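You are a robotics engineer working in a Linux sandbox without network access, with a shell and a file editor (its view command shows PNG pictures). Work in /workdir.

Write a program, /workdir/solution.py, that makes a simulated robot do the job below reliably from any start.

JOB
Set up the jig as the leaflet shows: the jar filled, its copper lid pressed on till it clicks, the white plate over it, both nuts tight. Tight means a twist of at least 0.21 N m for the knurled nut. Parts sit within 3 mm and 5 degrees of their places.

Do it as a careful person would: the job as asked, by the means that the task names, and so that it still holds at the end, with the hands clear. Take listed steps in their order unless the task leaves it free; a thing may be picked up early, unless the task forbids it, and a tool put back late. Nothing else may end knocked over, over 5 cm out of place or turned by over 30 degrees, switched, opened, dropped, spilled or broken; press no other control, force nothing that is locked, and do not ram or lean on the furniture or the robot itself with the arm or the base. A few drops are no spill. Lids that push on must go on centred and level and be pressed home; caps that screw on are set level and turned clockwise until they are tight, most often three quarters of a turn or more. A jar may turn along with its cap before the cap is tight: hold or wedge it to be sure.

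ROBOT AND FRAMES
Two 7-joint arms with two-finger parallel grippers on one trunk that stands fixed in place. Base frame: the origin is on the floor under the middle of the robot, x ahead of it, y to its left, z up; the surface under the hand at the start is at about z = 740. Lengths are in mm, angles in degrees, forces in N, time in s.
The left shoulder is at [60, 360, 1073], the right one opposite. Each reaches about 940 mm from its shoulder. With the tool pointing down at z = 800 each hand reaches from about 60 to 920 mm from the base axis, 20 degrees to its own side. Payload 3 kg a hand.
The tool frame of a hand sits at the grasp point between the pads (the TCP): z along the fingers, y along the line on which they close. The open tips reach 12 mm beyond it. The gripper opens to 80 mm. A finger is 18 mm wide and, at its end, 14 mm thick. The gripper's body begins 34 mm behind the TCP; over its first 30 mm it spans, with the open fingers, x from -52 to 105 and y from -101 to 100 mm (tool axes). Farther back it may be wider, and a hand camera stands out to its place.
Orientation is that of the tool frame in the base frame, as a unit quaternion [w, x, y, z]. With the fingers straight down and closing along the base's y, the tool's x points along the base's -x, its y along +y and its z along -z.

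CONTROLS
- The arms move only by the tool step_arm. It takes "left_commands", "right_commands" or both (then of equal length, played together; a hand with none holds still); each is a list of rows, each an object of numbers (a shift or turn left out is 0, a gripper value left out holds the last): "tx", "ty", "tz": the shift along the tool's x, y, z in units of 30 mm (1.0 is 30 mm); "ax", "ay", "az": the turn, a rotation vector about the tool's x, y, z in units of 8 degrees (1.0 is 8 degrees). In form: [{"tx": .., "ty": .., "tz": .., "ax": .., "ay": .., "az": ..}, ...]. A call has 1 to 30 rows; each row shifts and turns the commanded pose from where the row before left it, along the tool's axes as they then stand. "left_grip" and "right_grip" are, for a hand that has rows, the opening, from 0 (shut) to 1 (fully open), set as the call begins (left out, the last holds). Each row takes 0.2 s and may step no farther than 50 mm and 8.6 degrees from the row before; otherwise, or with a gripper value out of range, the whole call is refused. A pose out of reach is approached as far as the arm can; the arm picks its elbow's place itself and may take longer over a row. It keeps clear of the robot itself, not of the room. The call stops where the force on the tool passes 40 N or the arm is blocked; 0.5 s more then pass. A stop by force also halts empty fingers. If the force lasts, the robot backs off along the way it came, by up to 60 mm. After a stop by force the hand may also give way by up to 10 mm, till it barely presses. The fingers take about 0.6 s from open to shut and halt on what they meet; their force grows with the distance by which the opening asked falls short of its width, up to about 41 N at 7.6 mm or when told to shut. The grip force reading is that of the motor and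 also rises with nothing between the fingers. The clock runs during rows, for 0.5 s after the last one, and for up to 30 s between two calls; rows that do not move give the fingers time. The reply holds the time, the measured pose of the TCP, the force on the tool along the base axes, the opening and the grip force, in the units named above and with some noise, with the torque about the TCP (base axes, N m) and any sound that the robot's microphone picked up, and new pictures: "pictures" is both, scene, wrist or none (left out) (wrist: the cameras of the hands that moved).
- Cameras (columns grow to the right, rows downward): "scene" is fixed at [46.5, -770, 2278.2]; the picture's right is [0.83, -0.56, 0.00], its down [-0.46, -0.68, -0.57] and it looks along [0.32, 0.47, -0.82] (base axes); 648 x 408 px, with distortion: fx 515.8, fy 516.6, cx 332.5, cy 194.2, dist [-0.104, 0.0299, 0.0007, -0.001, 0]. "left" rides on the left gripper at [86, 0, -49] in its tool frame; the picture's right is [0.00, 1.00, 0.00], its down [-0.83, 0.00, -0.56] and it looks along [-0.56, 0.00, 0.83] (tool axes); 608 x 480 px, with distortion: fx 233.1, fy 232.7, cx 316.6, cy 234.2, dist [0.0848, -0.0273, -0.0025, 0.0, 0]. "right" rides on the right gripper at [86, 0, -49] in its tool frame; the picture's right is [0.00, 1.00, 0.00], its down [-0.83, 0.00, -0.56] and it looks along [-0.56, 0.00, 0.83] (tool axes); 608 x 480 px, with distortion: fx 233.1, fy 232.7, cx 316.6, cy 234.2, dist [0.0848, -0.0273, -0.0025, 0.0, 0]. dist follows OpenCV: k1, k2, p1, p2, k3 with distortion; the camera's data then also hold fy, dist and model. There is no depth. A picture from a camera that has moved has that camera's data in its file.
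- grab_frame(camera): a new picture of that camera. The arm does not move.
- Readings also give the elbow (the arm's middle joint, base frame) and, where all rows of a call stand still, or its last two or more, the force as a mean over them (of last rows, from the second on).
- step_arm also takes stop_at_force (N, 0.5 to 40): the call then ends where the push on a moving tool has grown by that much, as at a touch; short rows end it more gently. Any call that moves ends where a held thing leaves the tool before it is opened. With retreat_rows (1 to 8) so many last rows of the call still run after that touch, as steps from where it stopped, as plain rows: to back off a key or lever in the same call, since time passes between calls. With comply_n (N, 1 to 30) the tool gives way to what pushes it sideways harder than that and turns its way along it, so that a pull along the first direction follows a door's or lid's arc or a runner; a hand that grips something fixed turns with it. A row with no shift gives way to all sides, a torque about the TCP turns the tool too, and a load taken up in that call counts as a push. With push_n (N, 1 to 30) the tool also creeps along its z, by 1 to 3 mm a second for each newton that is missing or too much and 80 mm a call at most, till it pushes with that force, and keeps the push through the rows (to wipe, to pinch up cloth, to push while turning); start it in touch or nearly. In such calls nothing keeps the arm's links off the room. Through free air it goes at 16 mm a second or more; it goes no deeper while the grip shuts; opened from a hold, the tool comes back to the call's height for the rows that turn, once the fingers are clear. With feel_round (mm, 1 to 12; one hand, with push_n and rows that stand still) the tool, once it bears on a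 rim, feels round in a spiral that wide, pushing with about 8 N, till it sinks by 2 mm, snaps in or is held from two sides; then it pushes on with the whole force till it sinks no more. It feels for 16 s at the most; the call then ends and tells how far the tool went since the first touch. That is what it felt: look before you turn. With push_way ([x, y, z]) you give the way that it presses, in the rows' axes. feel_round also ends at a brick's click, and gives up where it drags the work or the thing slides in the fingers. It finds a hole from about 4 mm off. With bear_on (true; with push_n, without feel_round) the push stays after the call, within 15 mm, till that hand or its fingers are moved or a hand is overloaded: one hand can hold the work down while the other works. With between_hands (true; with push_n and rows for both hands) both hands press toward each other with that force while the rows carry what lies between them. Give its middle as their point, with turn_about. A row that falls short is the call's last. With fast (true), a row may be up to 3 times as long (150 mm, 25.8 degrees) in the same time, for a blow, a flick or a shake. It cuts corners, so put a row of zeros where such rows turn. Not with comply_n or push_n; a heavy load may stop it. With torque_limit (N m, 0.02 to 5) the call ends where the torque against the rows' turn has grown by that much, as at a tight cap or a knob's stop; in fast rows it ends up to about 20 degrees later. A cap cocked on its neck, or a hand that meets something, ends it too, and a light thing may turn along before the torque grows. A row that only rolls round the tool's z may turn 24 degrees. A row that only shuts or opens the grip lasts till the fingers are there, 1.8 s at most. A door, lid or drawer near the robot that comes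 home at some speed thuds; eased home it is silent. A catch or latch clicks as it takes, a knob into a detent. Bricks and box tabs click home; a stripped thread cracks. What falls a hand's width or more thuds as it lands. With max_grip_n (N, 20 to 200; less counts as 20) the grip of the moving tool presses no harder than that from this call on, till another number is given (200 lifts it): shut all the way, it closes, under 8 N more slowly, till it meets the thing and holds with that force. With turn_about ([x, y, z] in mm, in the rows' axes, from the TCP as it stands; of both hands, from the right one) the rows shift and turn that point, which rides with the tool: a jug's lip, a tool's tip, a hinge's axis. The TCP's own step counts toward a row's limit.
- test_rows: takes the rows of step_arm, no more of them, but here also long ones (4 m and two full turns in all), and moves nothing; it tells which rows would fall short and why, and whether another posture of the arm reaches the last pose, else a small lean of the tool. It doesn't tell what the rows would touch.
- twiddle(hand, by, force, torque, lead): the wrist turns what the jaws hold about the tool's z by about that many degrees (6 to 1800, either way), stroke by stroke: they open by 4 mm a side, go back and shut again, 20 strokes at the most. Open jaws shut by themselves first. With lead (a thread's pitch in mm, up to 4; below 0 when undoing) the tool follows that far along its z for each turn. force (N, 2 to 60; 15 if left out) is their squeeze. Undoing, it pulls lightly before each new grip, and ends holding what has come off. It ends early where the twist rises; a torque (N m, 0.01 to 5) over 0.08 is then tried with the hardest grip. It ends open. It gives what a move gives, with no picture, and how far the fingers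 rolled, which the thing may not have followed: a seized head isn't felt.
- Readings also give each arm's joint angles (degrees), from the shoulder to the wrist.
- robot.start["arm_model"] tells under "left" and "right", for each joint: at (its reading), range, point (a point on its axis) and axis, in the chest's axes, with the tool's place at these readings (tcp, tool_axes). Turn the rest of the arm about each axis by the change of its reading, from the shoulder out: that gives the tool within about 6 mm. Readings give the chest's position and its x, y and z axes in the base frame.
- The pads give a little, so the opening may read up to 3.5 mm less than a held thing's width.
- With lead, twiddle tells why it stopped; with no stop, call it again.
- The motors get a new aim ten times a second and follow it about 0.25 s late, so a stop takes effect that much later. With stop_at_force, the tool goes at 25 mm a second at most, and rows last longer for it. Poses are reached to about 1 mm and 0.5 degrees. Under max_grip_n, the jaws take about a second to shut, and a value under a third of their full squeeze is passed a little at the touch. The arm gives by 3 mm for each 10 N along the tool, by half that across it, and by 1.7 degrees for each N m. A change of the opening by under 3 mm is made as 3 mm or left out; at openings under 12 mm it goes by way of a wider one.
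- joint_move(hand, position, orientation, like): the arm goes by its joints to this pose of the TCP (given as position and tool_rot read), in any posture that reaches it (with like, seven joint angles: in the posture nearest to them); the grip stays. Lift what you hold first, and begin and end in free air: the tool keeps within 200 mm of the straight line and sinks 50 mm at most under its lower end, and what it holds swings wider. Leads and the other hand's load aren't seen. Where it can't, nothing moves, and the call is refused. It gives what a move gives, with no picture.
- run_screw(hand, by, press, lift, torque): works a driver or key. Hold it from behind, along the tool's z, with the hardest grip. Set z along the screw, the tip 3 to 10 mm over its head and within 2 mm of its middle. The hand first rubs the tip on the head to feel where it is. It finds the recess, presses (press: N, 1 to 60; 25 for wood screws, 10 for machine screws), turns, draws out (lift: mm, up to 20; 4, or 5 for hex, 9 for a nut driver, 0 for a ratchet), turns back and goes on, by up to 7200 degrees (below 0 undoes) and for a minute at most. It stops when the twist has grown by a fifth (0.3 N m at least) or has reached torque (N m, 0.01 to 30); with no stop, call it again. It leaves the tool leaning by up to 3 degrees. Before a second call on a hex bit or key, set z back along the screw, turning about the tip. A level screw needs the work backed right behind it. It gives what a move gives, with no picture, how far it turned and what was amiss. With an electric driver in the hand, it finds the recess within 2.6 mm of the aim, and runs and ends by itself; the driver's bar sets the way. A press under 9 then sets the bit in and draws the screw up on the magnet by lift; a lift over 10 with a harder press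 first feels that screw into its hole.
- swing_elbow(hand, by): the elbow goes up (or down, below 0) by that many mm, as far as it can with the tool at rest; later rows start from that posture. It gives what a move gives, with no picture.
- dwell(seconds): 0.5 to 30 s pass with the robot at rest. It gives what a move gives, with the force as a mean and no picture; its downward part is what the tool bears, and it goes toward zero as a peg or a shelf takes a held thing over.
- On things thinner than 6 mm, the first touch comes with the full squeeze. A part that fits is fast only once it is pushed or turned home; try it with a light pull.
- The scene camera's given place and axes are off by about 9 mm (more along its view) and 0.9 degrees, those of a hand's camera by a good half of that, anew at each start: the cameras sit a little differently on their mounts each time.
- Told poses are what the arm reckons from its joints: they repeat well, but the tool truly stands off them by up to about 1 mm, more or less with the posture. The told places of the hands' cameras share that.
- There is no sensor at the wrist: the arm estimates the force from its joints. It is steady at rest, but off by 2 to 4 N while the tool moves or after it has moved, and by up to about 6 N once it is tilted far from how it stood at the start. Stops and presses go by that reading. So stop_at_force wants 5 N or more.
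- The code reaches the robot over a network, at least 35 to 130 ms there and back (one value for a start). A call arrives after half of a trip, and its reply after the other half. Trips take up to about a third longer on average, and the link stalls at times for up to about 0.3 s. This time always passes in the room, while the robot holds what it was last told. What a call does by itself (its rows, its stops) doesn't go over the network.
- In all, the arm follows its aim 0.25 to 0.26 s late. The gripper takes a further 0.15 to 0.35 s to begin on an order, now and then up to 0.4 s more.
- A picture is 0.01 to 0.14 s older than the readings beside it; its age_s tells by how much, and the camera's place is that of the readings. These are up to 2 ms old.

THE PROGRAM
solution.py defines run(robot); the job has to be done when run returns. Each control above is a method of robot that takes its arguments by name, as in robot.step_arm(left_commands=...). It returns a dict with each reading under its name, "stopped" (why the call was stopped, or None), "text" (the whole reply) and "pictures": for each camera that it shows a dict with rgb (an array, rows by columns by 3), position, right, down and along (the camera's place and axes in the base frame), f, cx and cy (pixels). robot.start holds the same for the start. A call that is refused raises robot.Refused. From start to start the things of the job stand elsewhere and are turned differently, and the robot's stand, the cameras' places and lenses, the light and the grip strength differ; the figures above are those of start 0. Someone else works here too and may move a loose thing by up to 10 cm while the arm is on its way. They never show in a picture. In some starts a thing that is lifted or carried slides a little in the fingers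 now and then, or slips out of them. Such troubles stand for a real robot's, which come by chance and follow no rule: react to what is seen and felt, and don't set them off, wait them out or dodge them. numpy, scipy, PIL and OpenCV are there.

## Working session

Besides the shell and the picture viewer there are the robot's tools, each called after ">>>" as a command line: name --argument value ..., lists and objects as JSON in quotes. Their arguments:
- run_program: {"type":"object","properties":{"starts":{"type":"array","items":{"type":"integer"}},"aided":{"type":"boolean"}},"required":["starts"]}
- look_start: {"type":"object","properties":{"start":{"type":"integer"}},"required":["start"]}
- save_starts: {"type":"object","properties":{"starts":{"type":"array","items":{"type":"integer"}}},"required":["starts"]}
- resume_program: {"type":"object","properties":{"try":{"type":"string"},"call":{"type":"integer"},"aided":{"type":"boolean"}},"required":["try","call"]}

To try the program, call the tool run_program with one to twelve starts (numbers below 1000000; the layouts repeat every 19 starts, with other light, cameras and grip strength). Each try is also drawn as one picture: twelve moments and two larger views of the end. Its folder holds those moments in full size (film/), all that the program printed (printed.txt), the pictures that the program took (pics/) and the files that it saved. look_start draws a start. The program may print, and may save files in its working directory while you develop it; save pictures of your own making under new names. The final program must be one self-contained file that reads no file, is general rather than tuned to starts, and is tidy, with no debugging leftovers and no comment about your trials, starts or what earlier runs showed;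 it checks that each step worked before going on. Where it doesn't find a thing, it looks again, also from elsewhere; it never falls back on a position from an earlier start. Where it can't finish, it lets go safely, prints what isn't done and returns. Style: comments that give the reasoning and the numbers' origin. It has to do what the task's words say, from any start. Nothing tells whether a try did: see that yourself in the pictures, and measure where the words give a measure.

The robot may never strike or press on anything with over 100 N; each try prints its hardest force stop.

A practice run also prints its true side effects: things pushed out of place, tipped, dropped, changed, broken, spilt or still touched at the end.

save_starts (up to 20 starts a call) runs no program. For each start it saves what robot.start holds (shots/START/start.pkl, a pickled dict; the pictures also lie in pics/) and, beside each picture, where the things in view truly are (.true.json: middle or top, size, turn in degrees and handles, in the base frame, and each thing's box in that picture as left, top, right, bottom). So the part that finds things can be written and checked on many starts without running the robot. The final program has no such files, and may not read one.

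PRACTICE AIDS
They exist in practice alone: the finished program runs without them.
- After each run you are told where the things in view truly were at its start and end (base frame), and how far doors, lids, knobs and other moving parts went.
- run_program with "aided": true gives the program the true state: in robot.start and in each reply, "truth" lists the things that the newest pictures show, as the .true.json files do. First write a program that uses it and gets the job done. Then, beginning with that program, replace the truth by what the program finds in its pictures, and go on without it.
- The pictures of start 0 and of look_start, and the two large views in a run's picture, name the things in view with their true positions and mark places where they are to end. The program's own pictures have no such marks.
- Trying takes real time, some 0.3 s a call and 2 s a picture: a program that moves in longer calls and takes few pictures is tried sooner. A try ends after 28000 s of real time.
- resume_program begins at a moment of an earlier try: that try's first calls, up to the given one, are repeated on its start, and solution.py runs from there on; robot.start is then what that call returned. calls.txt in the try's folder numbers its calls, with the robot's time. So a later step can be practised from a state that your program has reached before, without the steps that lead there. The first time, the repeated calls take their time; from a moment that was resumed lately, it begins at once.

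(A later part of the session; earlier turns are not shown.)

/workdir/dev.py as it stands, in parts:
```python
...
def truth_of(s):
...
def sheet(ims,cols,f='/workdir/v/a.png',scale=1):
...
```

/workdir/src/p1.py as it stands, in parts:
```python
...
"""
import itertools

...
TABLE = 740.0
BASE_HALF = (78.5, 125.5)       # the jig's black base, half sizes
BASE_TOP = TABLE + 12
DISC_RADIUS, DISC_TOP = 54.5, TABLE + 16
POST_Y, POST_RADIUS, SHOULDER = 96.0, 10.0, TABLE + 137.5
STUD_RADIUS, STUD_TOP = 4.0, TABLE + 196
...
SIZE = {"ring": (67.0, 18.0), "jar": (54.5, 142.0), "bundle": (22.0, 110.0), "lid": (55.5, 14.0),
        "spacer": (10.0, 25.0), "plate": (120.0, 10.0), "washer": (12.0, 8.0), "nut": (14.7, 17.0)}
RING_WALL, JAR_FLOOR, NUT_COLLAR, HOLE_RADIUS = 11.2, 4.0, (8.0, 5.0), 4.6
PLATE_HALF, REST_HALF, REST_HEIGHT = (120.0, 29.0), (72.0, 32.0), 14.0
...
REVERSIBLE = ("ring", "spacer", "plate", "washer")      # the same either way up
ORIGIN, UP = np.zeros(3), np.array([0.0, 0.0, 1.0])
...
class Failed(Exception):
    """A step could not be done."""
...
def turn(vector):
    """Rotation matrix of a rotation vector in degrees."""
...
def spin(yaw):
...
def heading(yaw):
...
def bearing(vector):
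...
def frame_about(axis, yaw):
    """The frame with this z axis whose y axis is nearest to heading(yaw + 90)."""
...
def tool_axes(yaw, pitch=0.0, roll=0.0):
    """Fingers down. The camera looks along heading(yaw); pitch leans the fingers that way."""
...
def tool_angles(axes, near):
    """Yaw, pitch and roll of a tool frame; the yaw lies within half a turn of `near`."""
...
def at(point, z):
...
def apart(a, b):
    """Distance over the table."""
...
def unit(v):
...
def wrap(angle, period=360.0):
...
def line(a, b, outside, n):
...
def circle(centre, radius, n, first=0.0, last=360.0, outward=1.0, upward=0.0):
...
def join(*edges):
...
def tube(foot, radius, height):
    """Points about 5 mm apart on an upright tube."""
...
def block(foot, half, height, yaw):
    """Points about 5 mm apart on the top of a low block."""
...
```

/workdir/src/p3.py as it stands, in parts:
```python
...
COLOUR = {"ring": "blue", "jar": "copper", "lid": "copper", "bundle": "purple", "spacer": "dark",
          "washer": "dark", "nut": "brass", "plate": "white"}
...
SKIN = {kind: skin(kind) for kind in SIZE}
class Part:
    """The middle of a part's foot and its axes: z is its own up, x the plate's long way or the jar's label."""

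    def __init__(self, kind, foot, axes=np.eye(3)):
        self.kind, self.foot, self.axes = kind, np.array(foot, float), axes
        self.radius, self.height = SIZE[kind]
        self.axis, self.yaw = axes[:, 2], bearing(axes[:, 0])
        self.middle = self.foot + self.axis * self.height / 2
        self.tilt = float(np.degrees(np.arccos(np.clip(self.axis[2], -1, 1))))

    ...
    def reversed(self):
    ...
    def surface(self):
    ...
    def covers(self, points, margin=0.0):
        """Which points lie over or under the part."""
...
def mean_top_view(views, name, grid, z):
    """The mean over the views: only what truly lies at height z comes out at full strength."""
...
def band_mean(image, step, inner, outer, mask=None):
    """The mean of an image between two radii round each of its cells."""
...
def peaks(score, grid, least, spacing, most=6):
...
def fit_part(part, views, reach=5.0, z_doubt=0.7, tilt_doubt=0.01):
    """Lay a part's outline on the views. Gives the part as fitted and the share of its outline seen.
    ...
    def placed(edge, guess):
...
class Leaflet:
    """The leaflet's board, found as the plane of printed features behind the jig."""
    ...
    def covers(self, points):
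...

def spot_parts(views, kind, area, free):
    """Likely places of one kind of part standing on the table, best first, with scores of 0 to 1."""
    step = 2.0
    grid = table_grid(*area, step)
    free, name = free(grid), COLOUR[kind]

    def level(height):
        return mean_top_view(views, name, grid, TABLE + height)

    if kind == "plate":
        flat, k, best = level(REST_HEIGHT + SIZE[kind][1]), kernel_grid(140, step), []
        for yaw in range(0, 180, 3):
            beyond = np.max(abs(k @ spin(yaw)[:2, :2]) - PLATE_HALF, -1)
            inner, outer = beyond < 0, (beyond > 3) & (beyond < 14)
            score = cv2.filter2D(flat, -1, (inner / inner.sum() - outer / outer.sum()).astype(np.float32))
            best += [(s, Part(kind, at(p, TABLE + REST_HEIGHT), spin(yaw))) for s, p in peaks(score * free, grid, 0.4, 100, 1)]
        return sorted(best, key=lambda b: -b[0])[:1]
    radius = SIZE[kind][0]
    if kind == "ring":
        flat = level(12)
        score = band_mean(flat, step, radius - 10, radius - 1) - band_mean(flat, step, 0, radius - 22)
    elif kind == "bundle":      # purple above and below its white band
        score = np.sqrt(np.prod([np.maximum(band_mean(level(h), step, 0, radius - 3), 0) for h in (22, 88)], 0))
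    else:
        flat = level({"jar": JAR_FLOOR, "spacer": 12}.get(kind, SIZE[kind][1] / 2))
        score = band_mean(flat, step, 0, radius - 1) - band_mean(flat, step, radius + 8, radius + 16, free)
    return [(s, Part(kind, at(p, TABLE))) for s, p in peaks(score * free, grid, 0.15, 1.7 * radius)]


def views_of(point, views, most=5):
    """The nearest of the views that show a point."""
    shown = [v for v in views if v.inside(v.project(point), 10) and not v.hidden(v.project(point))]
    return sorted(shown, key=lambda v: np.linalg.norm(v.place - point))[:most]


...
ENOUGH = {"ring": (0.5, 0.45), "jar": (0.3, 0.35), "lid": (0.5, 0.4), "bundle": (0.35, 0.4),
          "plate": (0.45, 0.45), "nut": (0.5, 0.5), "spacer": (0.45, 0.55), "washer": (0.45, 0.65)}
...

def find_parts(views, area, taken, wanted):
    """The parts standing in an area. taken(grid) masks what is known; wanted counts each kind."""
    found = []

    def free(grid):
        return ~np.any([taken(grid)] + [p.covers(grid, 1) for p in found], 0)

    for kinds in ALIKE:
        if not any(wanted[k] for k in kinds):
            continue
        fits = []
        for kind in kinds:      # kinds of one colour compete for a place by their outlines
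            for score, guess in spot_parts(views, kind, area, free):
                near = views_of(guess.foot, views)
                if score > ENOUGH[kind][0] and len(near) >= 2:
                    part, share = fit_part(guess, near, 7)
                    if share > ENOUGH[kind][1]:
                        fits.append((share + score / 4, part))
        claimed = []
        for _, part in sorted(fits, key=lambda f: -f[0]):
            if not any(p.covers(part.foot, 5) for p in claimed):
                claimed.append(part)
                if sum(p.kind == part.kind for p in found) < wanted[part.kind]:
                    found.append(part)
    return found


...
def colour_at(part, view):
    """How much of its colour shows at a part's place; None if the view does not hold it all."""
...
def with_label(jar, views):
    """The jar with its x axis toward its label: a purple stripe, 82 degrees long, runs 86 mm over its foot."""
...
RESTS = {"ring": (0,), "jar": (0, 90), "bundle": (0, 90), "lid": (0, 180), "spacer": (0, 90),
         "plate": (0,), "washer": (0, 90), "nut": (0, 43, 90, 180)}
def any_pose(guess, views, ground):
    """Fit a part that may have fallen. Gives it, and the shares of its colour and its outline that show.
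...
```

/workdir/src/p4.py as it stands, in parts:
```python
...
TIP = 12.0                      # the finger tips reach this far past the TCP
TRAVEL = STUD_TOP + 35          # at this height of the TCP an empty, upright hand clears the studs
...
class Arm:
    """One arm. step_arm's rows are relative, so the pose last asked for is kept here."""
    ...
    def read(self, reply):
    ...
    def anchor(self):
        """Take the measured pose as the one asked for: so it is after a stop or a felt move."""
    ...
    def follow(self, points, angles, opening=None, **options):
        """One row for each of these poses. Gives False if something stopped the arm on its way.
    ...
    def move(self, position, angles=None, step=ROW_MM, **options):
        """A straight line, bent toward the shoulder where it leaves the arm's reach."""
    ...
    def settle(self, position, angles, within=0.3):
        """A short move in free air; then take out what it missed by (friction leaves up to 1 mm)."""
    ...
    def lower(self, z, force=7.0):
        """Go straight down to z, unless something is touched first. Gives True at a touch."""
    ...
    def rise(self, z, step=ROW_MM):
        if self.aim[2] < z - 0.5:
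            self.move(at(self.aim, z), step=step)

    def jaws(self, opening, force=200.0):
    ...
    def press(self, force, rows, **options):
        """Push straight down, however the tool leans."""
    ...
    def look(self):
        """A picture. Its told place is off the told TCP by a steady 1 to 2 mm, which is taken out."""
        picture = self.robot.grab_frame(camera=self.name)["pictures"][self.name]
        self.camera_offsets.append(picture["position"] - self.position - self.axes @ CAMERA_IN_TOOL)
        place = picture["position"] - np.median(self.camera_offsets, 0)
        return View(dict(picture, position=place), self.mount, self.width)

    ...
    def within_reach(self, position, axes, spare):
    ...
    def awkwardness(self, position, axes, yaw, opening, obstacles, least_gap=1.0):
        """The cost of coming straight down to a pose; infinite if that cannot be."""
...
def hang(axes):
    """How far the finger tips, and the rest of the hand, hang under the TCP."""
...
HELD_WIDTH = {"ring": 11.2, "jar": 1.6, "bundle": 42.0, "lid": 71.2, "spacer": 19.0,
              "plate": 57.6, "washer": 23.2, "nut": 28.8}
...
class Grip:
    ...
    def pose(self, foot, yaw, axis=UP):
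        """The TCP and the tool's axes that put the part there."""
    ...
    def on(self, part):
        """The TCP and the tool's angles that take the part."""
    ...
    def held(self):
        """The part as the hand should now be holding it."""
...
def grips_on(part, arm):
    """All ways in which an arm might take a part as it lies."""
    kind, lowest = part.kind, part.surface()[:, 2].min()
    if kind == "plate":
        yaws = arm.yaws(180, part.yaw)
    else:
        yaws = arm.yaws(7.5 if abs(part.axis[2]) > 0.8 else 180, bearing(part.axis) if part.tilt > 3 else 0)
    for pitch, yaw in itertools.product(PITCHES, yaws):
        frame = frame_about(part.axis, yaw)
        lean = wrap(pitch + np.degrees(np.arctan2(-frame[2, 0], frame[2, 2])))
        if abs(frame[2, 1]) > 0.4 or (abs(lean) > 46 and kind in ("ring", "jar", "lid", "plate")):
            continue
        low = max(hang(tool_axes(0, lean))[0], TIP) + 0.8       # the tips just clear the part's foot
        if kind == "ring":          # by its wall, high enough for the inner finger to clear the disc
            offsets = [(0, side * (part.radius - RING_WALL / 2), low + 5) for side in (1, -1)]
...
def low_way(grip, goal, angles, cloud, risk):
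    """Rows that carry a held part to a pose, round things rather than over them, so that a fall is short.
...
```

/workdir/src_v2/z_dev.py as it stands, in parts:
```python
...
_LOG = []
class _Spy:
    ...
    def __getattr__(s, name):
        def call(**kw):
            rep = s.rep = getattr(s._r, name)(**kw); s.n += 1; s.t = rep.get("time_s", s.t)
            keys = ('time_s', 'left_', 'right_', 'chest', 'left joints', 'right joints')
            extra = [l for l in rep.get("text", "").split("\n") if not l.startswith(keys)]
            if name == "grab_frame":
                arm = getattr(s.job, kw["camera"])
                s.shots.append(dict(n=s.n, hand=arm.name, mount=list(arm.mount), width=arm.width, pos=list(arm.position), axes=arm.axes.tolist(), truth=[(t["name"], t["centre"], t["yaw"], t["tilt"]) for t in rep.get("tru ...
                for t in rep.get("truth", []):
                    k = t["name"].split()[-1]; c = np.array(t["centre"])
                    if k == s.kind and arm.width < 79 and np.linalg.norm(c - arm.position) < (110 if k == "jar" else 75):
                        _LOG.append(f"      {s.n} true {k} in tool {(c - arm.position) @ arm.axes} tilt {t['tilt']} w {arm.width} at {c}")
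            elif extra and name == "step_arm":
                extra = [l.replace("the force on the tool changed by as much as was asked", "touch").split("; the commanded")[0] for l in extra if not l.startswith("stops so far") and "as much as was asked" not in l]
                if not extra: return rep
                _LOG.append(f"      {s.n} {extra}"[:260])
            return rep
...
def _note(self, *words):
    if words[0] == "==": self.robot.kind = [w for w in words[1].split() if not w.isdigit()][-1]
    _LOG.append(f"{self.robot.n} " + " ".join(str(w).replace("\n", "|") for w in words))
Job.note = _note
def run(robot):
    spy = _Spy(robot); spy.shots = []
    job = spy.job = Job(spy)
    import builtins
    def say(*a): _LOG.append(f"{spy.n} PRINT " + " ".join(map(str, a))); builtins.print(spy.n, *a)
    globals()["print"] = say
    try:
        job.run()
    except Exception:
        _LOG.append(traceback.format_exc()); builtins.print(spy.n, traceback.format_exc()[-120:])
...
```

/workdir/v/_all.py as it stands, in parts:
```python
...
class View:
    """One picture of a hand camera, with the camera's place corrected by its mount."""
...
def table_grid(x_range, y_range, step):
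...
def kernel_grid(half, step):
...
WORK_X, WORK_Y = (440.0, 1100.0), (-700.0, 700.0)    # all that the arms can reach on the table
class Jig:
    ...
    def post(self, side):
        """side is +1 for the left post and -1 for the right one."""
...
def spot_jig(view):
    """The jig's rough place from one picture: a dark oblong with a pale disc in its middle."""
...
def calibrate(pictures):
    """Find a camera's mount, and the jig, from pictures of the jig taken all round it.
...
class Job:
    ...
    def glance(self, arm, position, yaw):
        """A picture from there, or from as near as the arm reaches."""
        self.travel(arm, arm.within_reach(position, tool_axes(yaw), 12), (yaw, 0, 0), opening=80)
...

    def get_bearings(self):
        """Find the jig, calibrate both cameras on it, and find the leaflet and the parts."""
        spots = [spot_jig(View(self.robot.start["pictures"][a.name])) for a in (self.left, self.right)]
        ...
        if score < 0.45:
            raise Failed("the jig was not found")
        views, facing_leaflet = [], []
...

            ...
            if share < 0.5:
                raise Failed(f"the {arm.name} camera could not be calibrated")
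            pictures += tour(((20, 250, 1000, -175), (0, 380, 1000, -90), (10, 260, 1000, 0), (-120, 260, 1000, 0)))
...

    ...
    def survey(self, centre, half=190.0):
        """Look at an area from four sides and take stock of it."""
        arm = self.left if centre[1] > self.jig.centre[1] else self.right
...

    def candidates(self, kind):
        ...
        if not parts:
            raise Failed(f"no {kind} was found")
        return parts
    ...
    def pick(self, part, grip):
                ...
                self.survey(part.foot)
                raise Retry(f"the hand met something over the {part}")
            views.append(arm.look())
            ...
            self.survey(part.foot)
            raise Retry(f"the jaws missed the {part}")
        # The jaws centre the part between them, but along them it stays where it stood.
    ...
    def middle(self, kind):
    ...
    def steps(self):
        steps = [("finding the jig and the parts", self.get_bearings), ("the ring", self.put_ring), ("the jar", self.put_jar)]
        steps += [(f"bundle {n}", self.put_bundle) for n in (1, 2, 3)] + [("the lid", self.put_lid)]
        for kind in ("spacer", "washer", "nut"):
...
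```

```bash
cd /workdir; sed -i 's/7.5 if abs(part.axis\[2\]) > 0.8 else 180/7.5 if abs(part.axis[2]) > 0.5 else 180/' src/p4.py
python - <<'E'
p=open('/workdir/src/p4.py').read()
p=p.replace('''            self.move(at(self.aim, z), step=step)
''','''            self.move(self.within_reach(at(self.aim, z), self.axes, 3), step=step)
''')
open('/workdir/src/p4.py','w').write(p)
E
cat > src/p5.py <<'E'


# ---------------------------------------------------------------------------
# What is where
# ---------------------------------------------------------------------------
class Bench:
    """The jig, the leaflet, the plate's rest, the parts that are in place and those that lie loose."""

    def __init__(self, jig, leaflet):
        self.jig, self.leaflet, self.rest = jig, leaflet, None
        self.loose, self.placed = [], []
        self.needed = {"ring": 1, "jar": 1, "bundle": 3, "lid": 1, "spacer": 2, "plate": 1, "washer": 2, "nut": 2}

    def missing(self):
        return {k: n - sum(p.kind == k for p in self.loose + self.placed) for k, n in self.needed.items()}

    def over_base(self, points, margin=0.0):
        return np.all(abs((points[..., :2] - self.jig.centre[:2]) @ spin(self.jig.yaw)[:2, :2]) < np.add(BASE_HALF, margin), -1)

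    def cloud(self, but=None):
        """Points on everything that the hand has to keep clear of."""
        jig = self.jig
        clouds = [block(at(jig.centre, TABLE), BASE_HALF, BASE_TOP - TABLE, jig.yaw), self.leaflet.points]
        for side in (1, -1):
            clouds += [tube(at(jig.post(side), BASE_TOP), POST_RADIUS, SHOULDER - BASE_TOP),
                       tube(at(jig.post(side), SHOULDER), STUD_RADIUS, STUD_TOP - SHOULDER)]
        if self.rest:
            clouds.append(block(at(self.rest.foot, TABLE), REST_HALF, REST_HEIGHT, self.rest.yaw))
        for part in self.loose + self.placed:
            if part is not but:
                clouds.append(part.surface())
            if part.kind == "plate" and part in self.placed:    # the hand comes from above: nothing under it is free
                rim = part.surface()[np.any(abs(SKIN["plate"][:, :2]) == PLATE_HALF, 1)][::4]
                clouds += [rim - drop * UP for drop in range(20, 140, 20)]
        return np.vstack(clouds)

    def obstacles(self, near, but=None):
        cloud = self.cloud(but)
        # The hand widens upward: low things matter only near the fingers.
        return cloud[np.linalg.norm(cloud[:, :2] - near[:2], axis=1) < 190 + 0.7 * (cloud[:, 2] - TABLE)]

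    def ground(self, points):
        """The height of the flat top that a part would come to rest on there."""
        z = np.where(self.over_base(points), BASE_TOP, TABLE)
        z[np.linalg.norm(points[..., :2] - self.jig.centre[:2], axis=-1) < DISC_RADIUS] = DISC_TOP
        for part in self.placed + self.loose:
            top = {"jar": JAR_FLOOR, "lid": 1.5, "plate": part.height}.get(part.kind)
            if top and part.tilt < 3:
                z = np.where(part.covers(points, -2), np.maximum(z, part.foot[2] + top), z)
        return z

    def in_sight(self, part, view):
        """Whether nothing stands between the camera and a part."""
        ray = np.linspace(part.middle, view.place, 60)
        return cKDTree(self.cloud(but=part)).query(ray[ray[:, 2] > part.middle[2] + 8])[0].min(initial=99) > 12

    def take_stock(self, views, area, fallen=False):
        """Check the loose parts in an area against the views, and look there for those that are missing."""
        for part in list(self.loose):
            near = views_of(part.middle, views)
            if len(near) >= 2 and all(low < c < high for c, (low, high) in zip(part.middle, area)):
                fitted, share = fit_part(part, near, 3)
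                self.loose.remove(part)
                if share > ENOUGH[part.kind][1]:
                    self.loose.append(fitted)

        def taken(grid):
            return np.any([self.over_base(grid, 1) & (not fallen), self.leaflet.covers(grid)]
                          + [p.covers(grid, 1) for p in self.loose], 0)

        for part in find_parts(views, area, taken, self.missing(), self.ground if fallen else None):
            if part.kind == "jar":
                part = with_label(part, views_of(part.middle, views, 8))
            if part.kind == "plate" and abs(part.foot[2] - TABLE - REST_HEIGHT) < 3 and not self.rest:
                self.rest = part
            self.loose.append(part)

    def clear_spots(self, part, arm):
        """A few places on the table, near a part and within an arm's easy reach, with room for it and the hand."""
        spots = table_grid((-150, 121), (-520, 521), 15.0).reshape(-1, 2) + self.jig.centre[:2]
        room = cKDTree(self.cloud(but=part)[:, :2]).query(spots)[0] - max(part.radius, part.height / 2)
        cost = (300 / np.clip(room, 1, 110) + 0.004 * np.linalg.norm(spots - part.middle[:2], axis=1)
                + 0.02 * np.maximum(np.linalg.norm(spots - arm.shoulder[:2], axis=1) - 660, 0)
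                + 0.03 * np.maximum(self.jig.centre[0] - 110 - spots[:, 0], 0))     # the table's edge is near
        return [(100 - score, at(spot, TABLE)) for score, spot in peaks(100 - cost, spots, 80, 60, 3)]


# ---------------------------------------------------------------------------
# Handling the parts
# ---------------------------------------------------------------------------
class Retry(Exception):
    """A step went wrong in a way that a fresh look at a place may mend."""

    def __init__(self, reason, place):
        super().__init__(reason)
        self.place = place


# A way of setting a part down: what it costs, where its foot goes, the hand's yaw, the part's axis.
Seat = collections.namedtuple("Seat", "cost foot yaw axis", defaults=[UP])


class Handler:
    def __init__(self, robot):
        self.robot = robot
        self.left, self.right = self.arms = Arm(robot, "left"), Arm(robot, "right")
        self.bench = self.working = self.grip = None
        self.doubted = False

    def note(self, *words):
        pass

    # ----- moving about --------------------------------------------------

    def park(self, arm):
        arm.rise(TRAVEL + 30)
        arm.move(np.array([480, 430 * arm.side, 1080.0]), np.zeros(3))

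    def travel(self, arm, position, angles):
        """With an empty hand: up, then across. One arm works at a time; the other waits by its shoulder."""
        if self.working is not arm:
            self.park(self.left if arm is self.right else self.right)
            self.working = arm
        clear = STUD_TOP + 23 + max(*hang(arm.axes), *hang(tool_axes(*angles)))
        arm.rise(clear)
        if not arm.move(at(position, max(position[2], clear)), np.array(angles, float), opening=80):
            raise Retry(f"the {arm.name} arm was stopped ({arm.stopped or 'out of reach'})", position)

    # ----- looking -------------------------------------------------------

    def glance(self, arm, position, yaw):
        """A picture from there, or from as near as the arm reaches."""
        self.travel(arm, arm.within_reach(position, tool_axes(yaw), 12), (yaw, 0, 0))
        return arm.look()

    def get_bearings(self):
        """Find the jig, calibrate both cameras on it, and find the leaflet and the parts."""
        spots = [spot_jig(View(self.robot.start["pictures"][a.name])) for a in self.arms]
        for arm, x, y in ((self.left, 600, 100), (self.right, 600, -200), (self.left, 600, 350)):
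            if max(score for score, _ in spots) < 0.6:
                spots.append(spot_jig(self.glance(arm, (x, y, 1100), 0)))
        score, rough = max(spots, key=lambda s: s[0])
        if score < 0.45:
            raise Failed("the jig was not found")
        views, facing_leaflet = [], []
        for arm in self.arms:
            def tour(stops):
                return [self.glance(arm, rough.centre + (dx, dy * arm.side, z), yaw * arm.side).picture
                        for dx, dy, z, yaw in stops]

            pictures = tour(((-150, 40, 1090, 0), (-60, 0, 980, 0), (0, 0, 980, 70), (0, 60, 980, -90), (-20, 20, 980, -175)))
            arm.mount, arm.jig, share = calibrate(pictures)
            if share < 0.6:
                pictures += tour(((-30, 0, 1030, -135), (-30, 30, 1030, -45), (-30, 0, 1030, 35)))
                arm.mount, arm.jig, share = calibrate(pictures)
            if share < 0.5:
                raise Failed(f"the {arm.name} camera could not be calibrated")
            pictures += tour(((20, 250, 1000, -175), (0, 380, 1000, -90), (10, 260, 1000, 0), (-120, 260, 1000, 0)))
            own = [View(p, arm.mount) for p in pictures]
            views += own
            facing_leaflet += own[:2] + own[-2:]
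        self.bench = Bench(self.right.jig, Leaflet(facing_leaflet, self.right.jig))
        self.bench.take_stock(views, (WORK_X, WORK_Y))

    def survey(self, centre, half=190.0):
        """Look at an area from four sides and take stock of it."""
        arm = self.left if centre[1] > self.bench.jig.centre[1] else self.right
        stops = ((-60, 0), (40, 70), (30, -90), (40, -175))
        views = [self.glance(arm, at(centre, 1000) + d * heading(yaw * arm.side), yaw * arm.side) for d, yaw in stops]
        self.bench.take_stock(views, [(c - half, c + half) for c in centre[:2]], fallen=True)
        self.note("survey", centre, [f"{p} z{p.middle[2]:.0f} t{p.tilt:.0f}" for p in self.bench.loose if apart(p.foot, centre) < 270], self.bench.missing())

    def find_all(self, kind, near):
        """Search the table, from a place outward, for as long as a part of this kind is missing."""
        places = [self.bench.jig.centre + (dx, dy, 0) for dy in (-260, 260, 0, -520, 520) for dx in (-110, 130)]
        for place in sorted(places, key=lambda p: apart(p, near)):
            if self.bench.missing()[kind] > 0:
                self.survey(place)

    # ----- planning ------------------------------------------------------

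    def plan(self, parts, seats, snug=False):
        """The least awkward part, grip and seat. seats(grip, part) gives those to try, the best first for each yaw."""
        best, known, around = (np.inf, None, None, None), {}, {}

        def possible(grip, part):
            tried = list(seats(grip, part))
            key = (grip.arm, round(grip.lean), *grip.offset.round(), tried[0].yaw if tried else None)
            if key not in known:
                found = {}
                for seat in tried:
                    spot = (*seat.foot[:2].round(), seat.yaw)
                    if spot not in found:
                        if spot[:2] not in around:
                            around[spot[:2]] = self.bench.obstacles(seat.foot, but=part if len(parts) == 1 else None)
                        # In a snug place the fingers may come to a touch, as they open by only 1 mm there.
                        cost = grip.arm.awkwardness(*grip.pose(*seat[1:]), seat.yaw, HELD_WIDTH[part.kind] + 2 if snug
                                                    else max(grip.release, HELD_WIDTH[part.kind]), around[spot[:2]], 0 if snug else 1)
                        if cost < np.inf:
                            found[spot] = seat._replace(cost=seat.cost + cost * (0.2 if snug else 1))
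                known[key] = list(found.values())
            return known[key]

        for part, arm in itertools.product(parts, self.arms):
            if apart(part.middle, arm.shoulder) > 1000:
                continue
            obstacles = self.bench.obstacles(part.middle, but=part)
            for posed in [part] + [part.reversed()] * (part.kind in REVERSIBLE and part.tilt > 60):
                for grip in grips_on(posed, arm):
                    cost = 0.12 * abs(grip.lean)
                    if cost < best[0]:
                        cost += arm.awkwardness(*grip.pose(posed.foot, grip.yaw, posed.axis), grip.yaw, grip.opening, obstacles)
                    if cost < best[0]:
                        for seat in possible(grip, posed if posed is not part else part):
                            total = cost + seat.cost + 0.008 * abs(seat.yaw - grip.yaw) + 0.002 * apart(seat.foot, part.foot)
                            if total < best[0]:
                                best = (total, (part, posed), grip, seat)
        if best[1]:
            self.note("plan", best[1][1], f"tilt {best[1][1].tilt:.0f} cost {best[0]:.1f}", best[2].arm.name, f"yaw {best[2].yaw:.0f} lean {best[2].lean:.0f}", best[2].offset, best[3].foot, round(best[3].yaw), best[3].axis)
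        return best

    # ----- taking and setting down ---------------------------------------

    def pick(self, known, part, grip):
        """Close in on a part and grip it, looking again at every stage as someone may have moved it."""
        arm, kind, bench = grip.arm, part.kind, self.bench
        tcp, angles = grip.on(part)
        self.travel(arm, at(tcp, TRAVEL + 20), angles)
        views, tilted = [], part.tilt % 180 > 0.5
        for stage in range(3):
            tcp, angles = grip.on(part)
            if stage == 1:
                above = at(tcp, max(tcp[2] + 45, part.surface()[:, 2].max() + 25))
                arm.move(above, angles, opening=grip.opening)
                arm.settle(above, angles, 0.6)
            elif stage == 2 and arm.lower(tcp[2]) and arm.position[2] > tcp[2] + 1.5:
                bench.loose.remove(known)
                raise Retry(f"the hand met something over the {part}", part.middle)
            views.append(arm.look())
            fitted, share = fit_part(part, views, 5 if stage == 0 else 2, 1.0 if tilted else 0.7, 3 if tilted else 0.01)
            alone = fit_part(fitted, views[-1:], 1.5)[1]
            self.note("look", stage, fitted.middle, round(share, 2), round(alone, 2))
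            if stage < 2 and (alone < 0.7 * ENOUGH[kind][1] or apart(fitted.middle, known.middle) > 8):
                bench.loose.remove(known)
                raise Retry(f"the {known} is not where it was", known.middle)
            if stage == 0 and not self.doubted:
                for other in bench.loose:
                    shown = colour_at(other, views[0]) if other is not known and apart(other.foot, tcp) < 260 else None
                    if shown is not None and shown < 0.2 and other.kind != "plate" and bench.in_sight(other, views[0]):
                        self.doubted = True
                        raise Retry(f"the {other} is not where it was", other.middle)
            if alone > 0.7 * ENOUGH[kind][1]:
                if kind == "plate":
                    grip.yaw += wrap(fitted.yaw - grip.yaw, 180)
                part = fitted
        self.doubted = False
        tcp, angles = grip.on(part)
        arm.settle(at(tcp, arm.aim[2]), angles)
        arm.jaws(80 if kind == "lid" else 0, 20 if kind == "bundle" else 200)
        self.note("grip", arm.width, arm.position, arm.force)
        bench.loose.remove(known)
        if not self.holds(grip):
            arm.jaws(grip.opening)
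            raise Retry(f"the jaws missed the {part}", part.middle)
        # The jaws centre the part between them, but along them it stays where it stood.
        grip.offset[[0, 2]] = ((arm.position - part.foot) @ frame_about(part.axis, grip.yaw))[[0, 2]]
        self.grip = grip

    def holds(self, grip):
        return (abs(grip.arm.width - HELD_WIDTH[grip.kind]) < {"jar": 1.1, "bundle": 5.0}.get(grip.kind, 3.0)
                and "left the tool" not in grip.arm.stopped)

    def check_held(self):
        grip = self.grip
        if not self.holds(grip):
            self.grip, place = None, grip.held().middle
            self.note("SLIP", grip.kind, grip.arm.width, grip.held().foot, grip.arm.stopped[:30])
            grip.arm.jaws(grip.release)
            raise Retry(f"the {grip.kind} slipped from the fingers", place)

    def carry(self, seat, gap):
        """Carry the held part to `gap` over a seat. Gives the height of the TCP at which it sits there."""
        grip, bench = self.grip, self.bench
        arm = grip.arm

        def target():
            position, axes = grip.pose(*seat[1:])
            return position + gap * UP, tool_angles(axes, seat.yaw)

        def risk(points):   # what falls on the jig is hard to get at, what falls near the table's edge is lost
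            return 1 + 2 * bench.over_base(points, 10) + np.maximum(bench.jig.centre[0] - 130 - points[:, 0], 0) / 20

        way = low_way(grip, *target(), bench.cloud(), risk)
        self.note("way", len(way[0]), "top", round(way[0][:, 2].max() - way[0][-1, 2]), "high rows", np.sum(way[0][:, 2] - grip.offset[2] > 800))
        arrived = arm.follow(*way)
        self.check_held()
        if not arrived:
            raise Retry(f"the {arm.name} arm was stopped ({arm.stopped or 'out of reach'})", arm.position)
        if grip.kind in ("ring", "jar"):      # pinched at one side, these sag or swivel a little
            part, share = fit_part(grip.held(), [arm.look()], 4, 3, 3)
            self.note("in hand", (part.foot - grip.held().foot) @ arm.axes, part.tilt, round(share, 2))
            if share > ENOUGH[grip.kind][1]:
                grip.offset, grip.stance = (arm.position - part.foot) @ part.axes, part.axes.T @ arm.axes
        arm.settle(*target(), 0.4)
        self.check_held()
        return target()[0][2] - gap

    def lower_into(self, z, slack, over):
        """Lower the held part to z, or till it rests. If it catches on the way, feel round for the way in."""
        arm = self.grip.arm
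        arm.lower(z - over)
        self.check_held()
        self.note("touch", arm.position, round(arm.position[2] - z, 1), arm.force)
        if arm.position[2] > z + slack:
            arm.press(8, 3, feel_round=4)
            self.check_held()
            self.note("felt", arm.position, round(arm.position[2] - z, 1))
        if arm.position[2] > z + slack and arm.lower(z - over) and arm.position[2] > z + slack:
            self.check_held()
            raise Retry(f"the {self.grip.kind} did not go in", arm.position)

    def let_go(self):
        grip, self.grip = self.grip, None
        grip.arm.jaws(grip.release)
        grip.arm.rise(grip.arm.aim[2] + 25, step=13)

    def table_seats(self, grip, part, leans, spots):
        """Ways of setting a part on the table with its axis leaning by given angles."""
        for (cost, spot), lean in itertools.product(spots, leans):
            depth = -(SKIN[part.kind] @ turn([0, lean, 0])[2]).min()
            for yaw in grip.arm.yaws(15):
                axis = spin(yaw) @ turn([0, lean, 0])[:, 2]
                # A lying part is next taken with the wrist over its top end, which should be toward the robot.
                away = 3 * (1 + axis @ unit(at(spot - grip.arm.shoulder, 0))) * (abs(lean) > 45)
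                yield Seat(cost + away + 0.2 * abs(wrap(lean, 90)), spot + depth * UP - at(axis, 0) * part.height / 2, yaw, axis)

    def set_down(self, seat):
        arm = self.grip.arm
        arm.lower(self.carry(seat, 12) - 5)
        self.check_held()
        self.let_go()

    def put_aside(self):
        """Set the held part down on the table, so that the hand is free."""
        grip = self.grip
        part, cloud = grip.held(), self.bench.cloud()
        grip.arm.rise(grip.arm.aim[2] + 12)
        seats = [s._replace(cost=s.cost + 0.008 * abs(s.yaw - grip.arm.angles[0])
                            + grip.arm.awkwardness(*grip.pose(*s[1:]), s.yaw, grip.opening, self.bench.obstacles(s.foot)))
                 for s in self.table_seats(grip, part, (0, 90 * np.sign(grip.lean)), self.bench.clear_spots(part, grip.arm)[:2])]
        seat = min(seats, key=lambda s: s.cost, default=None)
        if seat is None or seat.cost == np.inf:
            grip.arm.lower(TABLE + TIP)
            self.let_go()
        else:
            self.set_down(seat)
        return grip.arm.position

    def relay(self, parts):
        """Set a part that cannot be put in place from where it lies down anew: upright, or else a step nearer to it."""
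        for part in parts:
            spots = {arm: self.bench.clear_spots(part, arm) for arm in self.arms}
            for leans in ((0, 8, -8), (90, -90, 100, -100, 107, -107))[:1 + (90 in RESTS[part.kind] and part.tilt > 30)]:
                _, found, grip, seat = self.plan([part], lambda g, p: self.table_seats(g, p, leans, spots[g.arm]))
                if found:
                    self.pick(*found, grip)
                    self.set_down(seat)
                    self.survey(seat.foot)
                    return
        raise Failed(f"the hand cannot get at the {parts[0]}")

    def fetch(self, kind, seats, snug=False):
        """Grip a part so that it can be put in one of the seats. Gives that seat."""
        for _ in range(4):
            parts = [p for p in self.bench.loose if p.kind == kind]
            if not parts:
                raise Failed(f"no {kind} was found")
            _, found, grip, seat = self.plan(parts, seats, snug)
            if found:
                self.pick(*found, grip)
                return seat
            self.relay(parts)
        raise Failed(f"no way was found to put the {kind} in place")


# ---------------------------------------------------------------------------
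# The job
# ---------------------------------------------------------------------------
# Where each part's foot comes to rest: the heights of the stack, added up.
SEAT = {"ring": BASE_TOP, "jar": DISC_TOP, "bundle": DISC_TOP + JAR_FLOOR, "lid": DISC_TOP + 131,
        "spacer": SHOULDER, "plate": SHOULDER + 25, "washer": SHOULDER + 35, "nut": SHOULDER + 43}
NUT_LOOSE = STUD_TOP - 8        # a nut slides down this far before its thread takes


class Job(Handler):
    def place_of(self, kind, arm, side=0):
        """Where a part belongs, as this arm's own camera has measured the jig."""
        return at(arm.jig.post(side), SEAT[kind] + arm.jig.rise)

    def confirm(self, arm, part):
        """Look at a part that has just been let go, and count it as placed."""
        views = [arm.look()]
        arm.rise(TRAVEL + 20)
        views.append(arm.look())
        fitted, share = fit_part(part, views, 3, 3, 3)
        self.note("confirm", fitted.foot - part.foot, round(fitted.tilt, 1), round(share, 2))
        self.bench.placed.append(part)

    def put_ring(self):
        seat = self.fetch("ring", lambda g, _: [Seat(0, self.place_of("ring", g.arm), yaw) for yaw in g.arm.yaws(7.5)])
        self.lower_into(self.carry(seat, 16), 2.8, 6)
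        self.let_go()
        self.confirm(self.working, Part("ring", seat.foot))

    def put_jar(self):
        def label_to_front(grip, jar):
            label = bearing(jar.axes[:, 0] @ frame_about(jar.axis, grip.yaw))
            yaw = grip.arm.mid_yaw + wrap(self.bench.jig.yaw + 180 - label - grip.arm.mid_yaw)
            return [Seat(0, self.place_of("jar", grip.arm), yaw)]

        seat = self.fetch("jar", label_to_front)
        self.lower_into(self.carry(seat, 26), 7, 6)
        self.let_go()
        self.confirm(self.working, Part("jar", seat.foot))

    def put_bundle(self):
        way, radius = ((41, 29), (139, 29), (-90, 24))[sum(p.kind == "bundle" for p in self.bench.placed)]
        way += self.bench.jig.yaw

        def lowest(grip, _):
            """The hand's body stops at the jar's rim, so the bundle has to be let go a little over the floor."""
            foot = self.place_of("bundle", grip.arm) + radius * heading(way)
            yaws = np.concatenate([grip.arm.yaws(180, way + d) for d in (0, 6, -6, 12, -12)])
            return [Seat(fall, foot + fall * UP, yaw) for yaw in yaws for fall in range(0, 31, 2)] * bool(abs(grip.lean) < 33)

        seat = self.fetch("bundle", lowest, snug=True)
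        arm = self.working
        gap = SEAT["jar"] + SIZE["jar"][1] + 8 - seat.foot[2]
        z = self.carry(seat, gap)
        # Slowly past the rim, and again for the last of the way.
        if not arm.lower(z + gap - 16) and arm.move(at(arm.aim, z + 12), step=18):
            arm.lower(z - 3)
        self.check_held()
        self.note("touch", round(arm.position[2] - z, 1))
        if arm.position[2] > z + 15:
            raise Retry("the bundle did not go in", arm.position)
        self.let_go()
        self.confirm(arm, Part("bundle", at(seat.foot, SEAT["bundle"])))

    def put_lid(self):
        seat = self.fetch("lid", lambda g, _: [Seat(0, self.place_of("lid", g.arm), yaw) for yaw in g.arm.yaws(7.5)] * bool(abs(g.lean) < 1))
        arm = self.working
        self.lower_into(self.carry(seat, 22), 4, 6)
        for push in (22, 30):
            arm.press(push, 8)
            self.note("push", arm.position, arm.force)
            if "snap" in arm.text:
                break
        self.let_go()
        self.confirm(arm, Part("lid", seat.foot))

    def put_plate(self):
        seat = self.fetch("plate", lambda g, _: [Seat(0, self.place_of("plate", g.arm), yaw) for yaw in g.arm.yaws(180, g.arm.jig.yaw + 90)])
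        self.lower_into(self.carry(seat, STUD_TOP + 10 - seat.foot[2]), 4, 6)
        self.let_go()
        self.confirm(self.working, Part("plate", seat.foot, spin(seat.yaw)))

    def put_on_stud(self, kind, side):
        rest = NUT_LOOSE if kind == "nut" else SEAT[kind]

        def lowest(grip, _):
            """As low on the stud as the hand gets, and at least 10 mm down it."""
            foot = self.place_of(kind, grip.arm, side) + (rest - SEAT[kind]) * UP
            return [Seat(0.1 * fall, foot + fall * UP, yaw) for yaw in grip.arm.yaws(7.5)
                    for fall in np.arange(0, max(STUD_TOP - 10 - rest, 1), 6)] * bool(abs(grip.lean) < 53)

        seat = self.fetch(kind, lowest)
        z = self.carry(seat, STUD_TOP + 8 - seat.foot[2])
        self.lower_into(z, STUD_TOP - 4 - seat.foot[2], 4 if seat.foot[2] < rest + 3 else 0)
        self.let_go()
        self.confirm(self.working, Part(kind, at(seat.foot, rest)))

    def tighten(self, side):
        arm = self.left if side > 0 else self.right
        nut = at(arm.jig.post(side), NUT_LOOSE + arm.jig.rise)
        angles = np.array([arm.mid_yaw, 0, 0])
        self.travel(arm, at(nut, TRAVEL), angles)
        arm.move(nut + 36 * UP, opening=42)
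        arm.settle(nut + 36 * UP, angles)
        arm.lower(nut[2] + 14.8)
        for _ in range(6):
            arm.read(self.robot.twiddle(hand=arm.name, by=1800, force=20, torque=0.35, lead=1.25))
            arm.anchor()
            self.note("twiddle", arm.position, arm.angles, arm.width, arm.stopped, [l for l in arm.text.split("\n") if "roll" in l])
            if arm.stopped:
                break
        arm.rise(arm.aim[2] + 25, step=13)
        self.confirm(arm, Part("nut", self.place_of("nut", arm, side)))

    def steps(self):
        sides = ((-1, "right"), (1, "left"))
        steps = [("the ring", "ring", self.put_ring), ("the jar", "jar", self.put_jar)]
        steps += [(f"bundle {n}", "bundle", self.put_bundle) for n in (1, 2, 3)] + [("the lid", "lid", self.put_lid)]
        for kind in ("spacer", "washer", "nut"):
            steps += [(f"the {name} {kind}", kind, lambda k=kind, s=side: self.put_on_stud(k, s)) for side, name in sides]
            if kind == "spacer":
                steps.append(("the plate", "plate", self.put_plate))
        return steps + [(f"tightening the {name} nut", "nut", lambda s=side: self.tighten(s)) for side, name in sides]

    def attempt(self, name, kind, step):
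        place = None
        for _ in range(10):
            try:
                if self.grip:
                    place = self.put_aside()
                if place is not None:
                    self.survey(place)
                self.find_all(kind, self.bench.jig.centre if place is None else place)
                return step()
            except Retry as trouble:
                print(f"{name}: {trouble}; looking again")
                place = trouble.place
        raise Failed("it went wrong again and again")

    def run(self):
        self.get_bearings()
        for name, kind, step in self.steps():
            self.note("==", name)
            self.attempt(name, kind, step)
        self.park(self.working)


def run(robot):
    Job(robot).run()
E
sed -i 's/^import itertools/import collections\nimport itertools/' src/p1.py
python - <<'E'
p=open('/workdir/src/p3.py').read()
a=p.index('def spot_parts'); b=p.index('def views_of')
p=p[:a]+'''def spot_parts(views, kind, area, free, ground=None):
    """Likely places of one kind of part, best first, with scores of 0 to 1.

    It stands on the table, or, with ground(points), lies anyhow on whatever is there.
    """
    step = 2.0
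    grid = table_grid(*area, step)
    free, name, (radius, height) = free(grid), COLOUR[kind], SIZE[kind]
    floor = ground(grid) if ground else np.full(grid.shape[:2], TABLE)

    def level(height):
        return mean_top_view(views, name, grid, floor + height)

    if kind == "plate":
        flat, k, best = level(REST_HEIGHT + height), kernel_grid(140, step), []
        for yaw in range(0, 180, 3):
            beyond = np.max(abs(k @ spin(yaw)[:2, :2]) - PLATE_HALF, -1)
            inner, outer = beyond < 0, (beyond > 3) & (beyond < 14)
            score = cv2.filter2D(flat, -1, (inner / inner.sum() - outer / outer.sum()).astype(np.float32))
            best += [(s, Part(kind, at(p, TABLE + REST_HEIGHT), spin(yaw))) for s, p in peaks(score * free, grid, 0.2, 100, 1)]
        return sorted(best, key=lambda b: -b[0])[:1]
    if kind == "ring":
        flat = level(12)
        score = band_mean(flat, step, radius - 10, radius - 1) - band_mean(flat, step, 0, radius - 22)
    elif kind == "bundle" and not ground:       # purple above and below its white band
        score = np.sqrt(np.prod([np.maximum(band_mean(level(h), step, 0, radius - 3), 0) for h in (22, 88)], 0))
    elif kind == "bundle":
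        score = 2 * band_mean(level(radius) ** 2, step, 0, 45)
    else:
        flat = level({"jar": JAR_FLOOR, "spacer": 12}.get(kind, height / 2))
        score = band_mean(flat, step, 0, radius - 1) - band_mean(flat, step, radius + 8, radius + 16, free)
    return [(s, Part(kind, at(p, ground(p[None])[0] if ground else TABLE))) for s, p in peaks(score * free, grid, 0.15, 1.7 * radius)]


'''+p[b:]
p=p.replace('def find_parts(views, area, taken, wanted):','def find_parts(views, area, taken, wanted, ground=None):')
p=p.replace('''            for score, guess in spot_parts(views, kind, area, free):
                near = views_of(guess.foot, views)
                if score > ENOUGH[kind][0] and len(near) >= 2:
                    part, share = fit_part(guess, near, 7)
                    if share > ENOUGH[kind][1]:
''','''            for score, guess in spot_parts(views, kind, area, free, ground):
                near = views_of(guess.foot, views)
                if score > ENOUGH[kind][0] * (0.6 if ground else 1) and len(near) >= 2:
                    part, share = fit_part(guess, near, 7)
                    if ground and kind != "plate":
                        other, _, other_share = any_pose(guess, near, ground)
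                        if other_share > share + 0.03:
                            part, share = other, other_share
                    if share > ENOUGH[kind][1]:
''')
p=p.replace("if not any(p.covers(part.foot, 5) for p in claimed):","if not any(p.covers(part.middle, 5) for p in claimed):")
open('/workdir/src/p3.py','w').write(p)
z=open('/workdir/src/z_dev.py').read()
z=z.replace('''                for t in rep.get("truth", []):
                    k = t["name"].split()[-1]; c = np.array(t["centre"])
                    if k == s.kind and arm.width < 79 and np.linalg.norm(c - arm.position) < (110 if k == "jar" else 75):
                        _LOG.append(f"      {s.n} true {k} in tool {(c - arm.position) @ arm.axes} tilt {t['tilt']} w {arm.width} at {c}")
''','''                s.truth = rep.get("truth", []) or s.truth
''').replace("spy.shots = []","spy.shots = []; spy.truth = []")
z=z.replace('''    _LOG.append(f"{self.robot.n} " + " ".join(str(w).replace("\\n", "|") for w in words))''','''    _LOG.append(f"{self.robot.n} " + " ".join(str(w).replace("\\n", "|") for w in words))
    if words[0] in ("survey", "confirm"):
        _LOG.append("      TRUE " + str([(t["centre"], t["tilt"]) for t in self.robot.truth if t["name"].split()[-1] == self.robot.kind]))''').replace("Job.note","Handler.note")
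open('/workdir/src/z_dev.py','w').write(z)
E
sh build.sh
cat > t11.py <<'E'
from dev import *
# offline planning on true layouts
class R: start={f'{h}_{k}':v for h in('left','right') for k,v in dict(tool_rot=[0,0,1,0],position=[600,0,1100],ft_force=[0,0,0],wrist_torque=[0,0,0],gripper_width=80).items()}
class Done(Exception): pass
for s in map(int,sys.argv[1:]):
    J=Job(R()); jig=Jig(740,50,0); J.left.jig=J.right.jig=jig
    class L: points=np.zeros((0,3))
    B=J.bench=Bench(jig,L)
    for t in truth_of(s):
        k=t['name'].split()[-1]
        if k in SIZE: B.loose.append(Part(k,at(t['centre'],t['foot_top_z'][0]),spin(t['yaw']+(270 if k=='jar' else 0))))
        if k=='plate': B.rest=B.loose[-1]
    out=[]
    def fetch(kind,seats,snug=False):
        t0=time.time()
        c,found,g,seat=J.plan([p for p in B.loose if p.kind==kind],seats,snug); t1=time.time()
        if not found: out.append(f'{kind} NONE'); B.loose.remove([p for p in B.loose if p.kind==kind][0]); raise Done
        B.loose.remove(found[0]); a=g.arm; a.aim,a.angles=g.on(found[1])
        gap=dict(ring=16,jar=26,lid=22,bundle=906-seat.foot[2]).get(kind,944-seat.foot[2])
        p,ax=g.pose(*seat[1:])
        risk=lambda P:1+2*B.over_base(P,10)+np.maximum(610-P[:,0],0)/20
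        W,A=low_way(g,p+gap*UP,tool_angles(ax,seat.yaw),B.cloud(),risk)
        ways.append(np.vstack([a.aim,W])-(0,0,g.offset[2]))
        out.append(f"{kind} c{c:.0f} {a.name[0]} y{g.yaw:.0f}>{seat.yaw:.0f} l{g.lean:.0f} f{seat.foot[2]-SEAT[kind]:.0f} rows{len(W)}/{np.sum(W[:,2]-g.offset[2]>800)} top{W[:,2].max()-W[-1,2]:.0f} t{t1-t0:.1f}+{time.time()-t1:.1f}")
        B.placed.append(Part(kind,at(seat.foot,SEAT[kind]),spin(90))); raise Done
    J.fetch=fetch; ways=[]; C0=B.cloud()
    for n,k,st in J.steps()[:-2]:
        try: st()
        except Done: pass
    print(s,*out,sep='\n   ')
im=np.full((560,1000,3),255,np.uint8)
px=lambda p:(int(550-p[1]),int(1030-p[0]))
for p in C0: cv2.circle(im,px(p),1,(150,150,150))
for W in ways:
    for a,b in zip(W,W[1:]): h=np.clip((b[2]-740)/200,0,1); cv2.line(im,px(a),px(b),(int(255*h),0,int(255*(1-h))),2); cv2.circle(im,px(b),3,(0,0,0))
sheet([im],1)
E
python t11.py 13 0
```

```text
Traceback (most recent call last):
  File "/workdir/t11.py", line 28, in <module>
    try: st()
         ~~^^
  File "/workdir/v/_all.py", line 1495, in put_ring
    seat = self.fetch("ring", lambda g, _: [Seat(0, self.place_of("ring", g.arm), yaw) for yaw in g.arm.yaws(7.5)])
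  File "/workdir/t11.py", line 22, in fetch
    W,A=low_way(g,p+gap*UP,tool_angles(ax,seat.yaw),B.cloud(),risk)
        ~~~~~~~^^^^^^^^^^^^^^^^^^^^^^^^^^^^^^^^^^^^^^^^^^^^^^^^^^^^
  File "/workdir/v/_all.py", line 1070, in low_way
    via = min([via, *(via + rng.normal(0, spread, (30, 2, 2)))], key=cost)
  File "/workdir/v/_all.py", line 1062, in cost
    under = np.vstack([foot[:1], foot]) + (points[1:] + points[:-1])[:-1] / 2
            ~~~~~~~~~~~~~~~~~~~~~~~~~~~~^~~~~~~~~~~~~~~~~~~~~~~~~~~~~~~~~~~~~
ValueError: operands could not be broadcast together with shapes (71,3) (70,3) 
```

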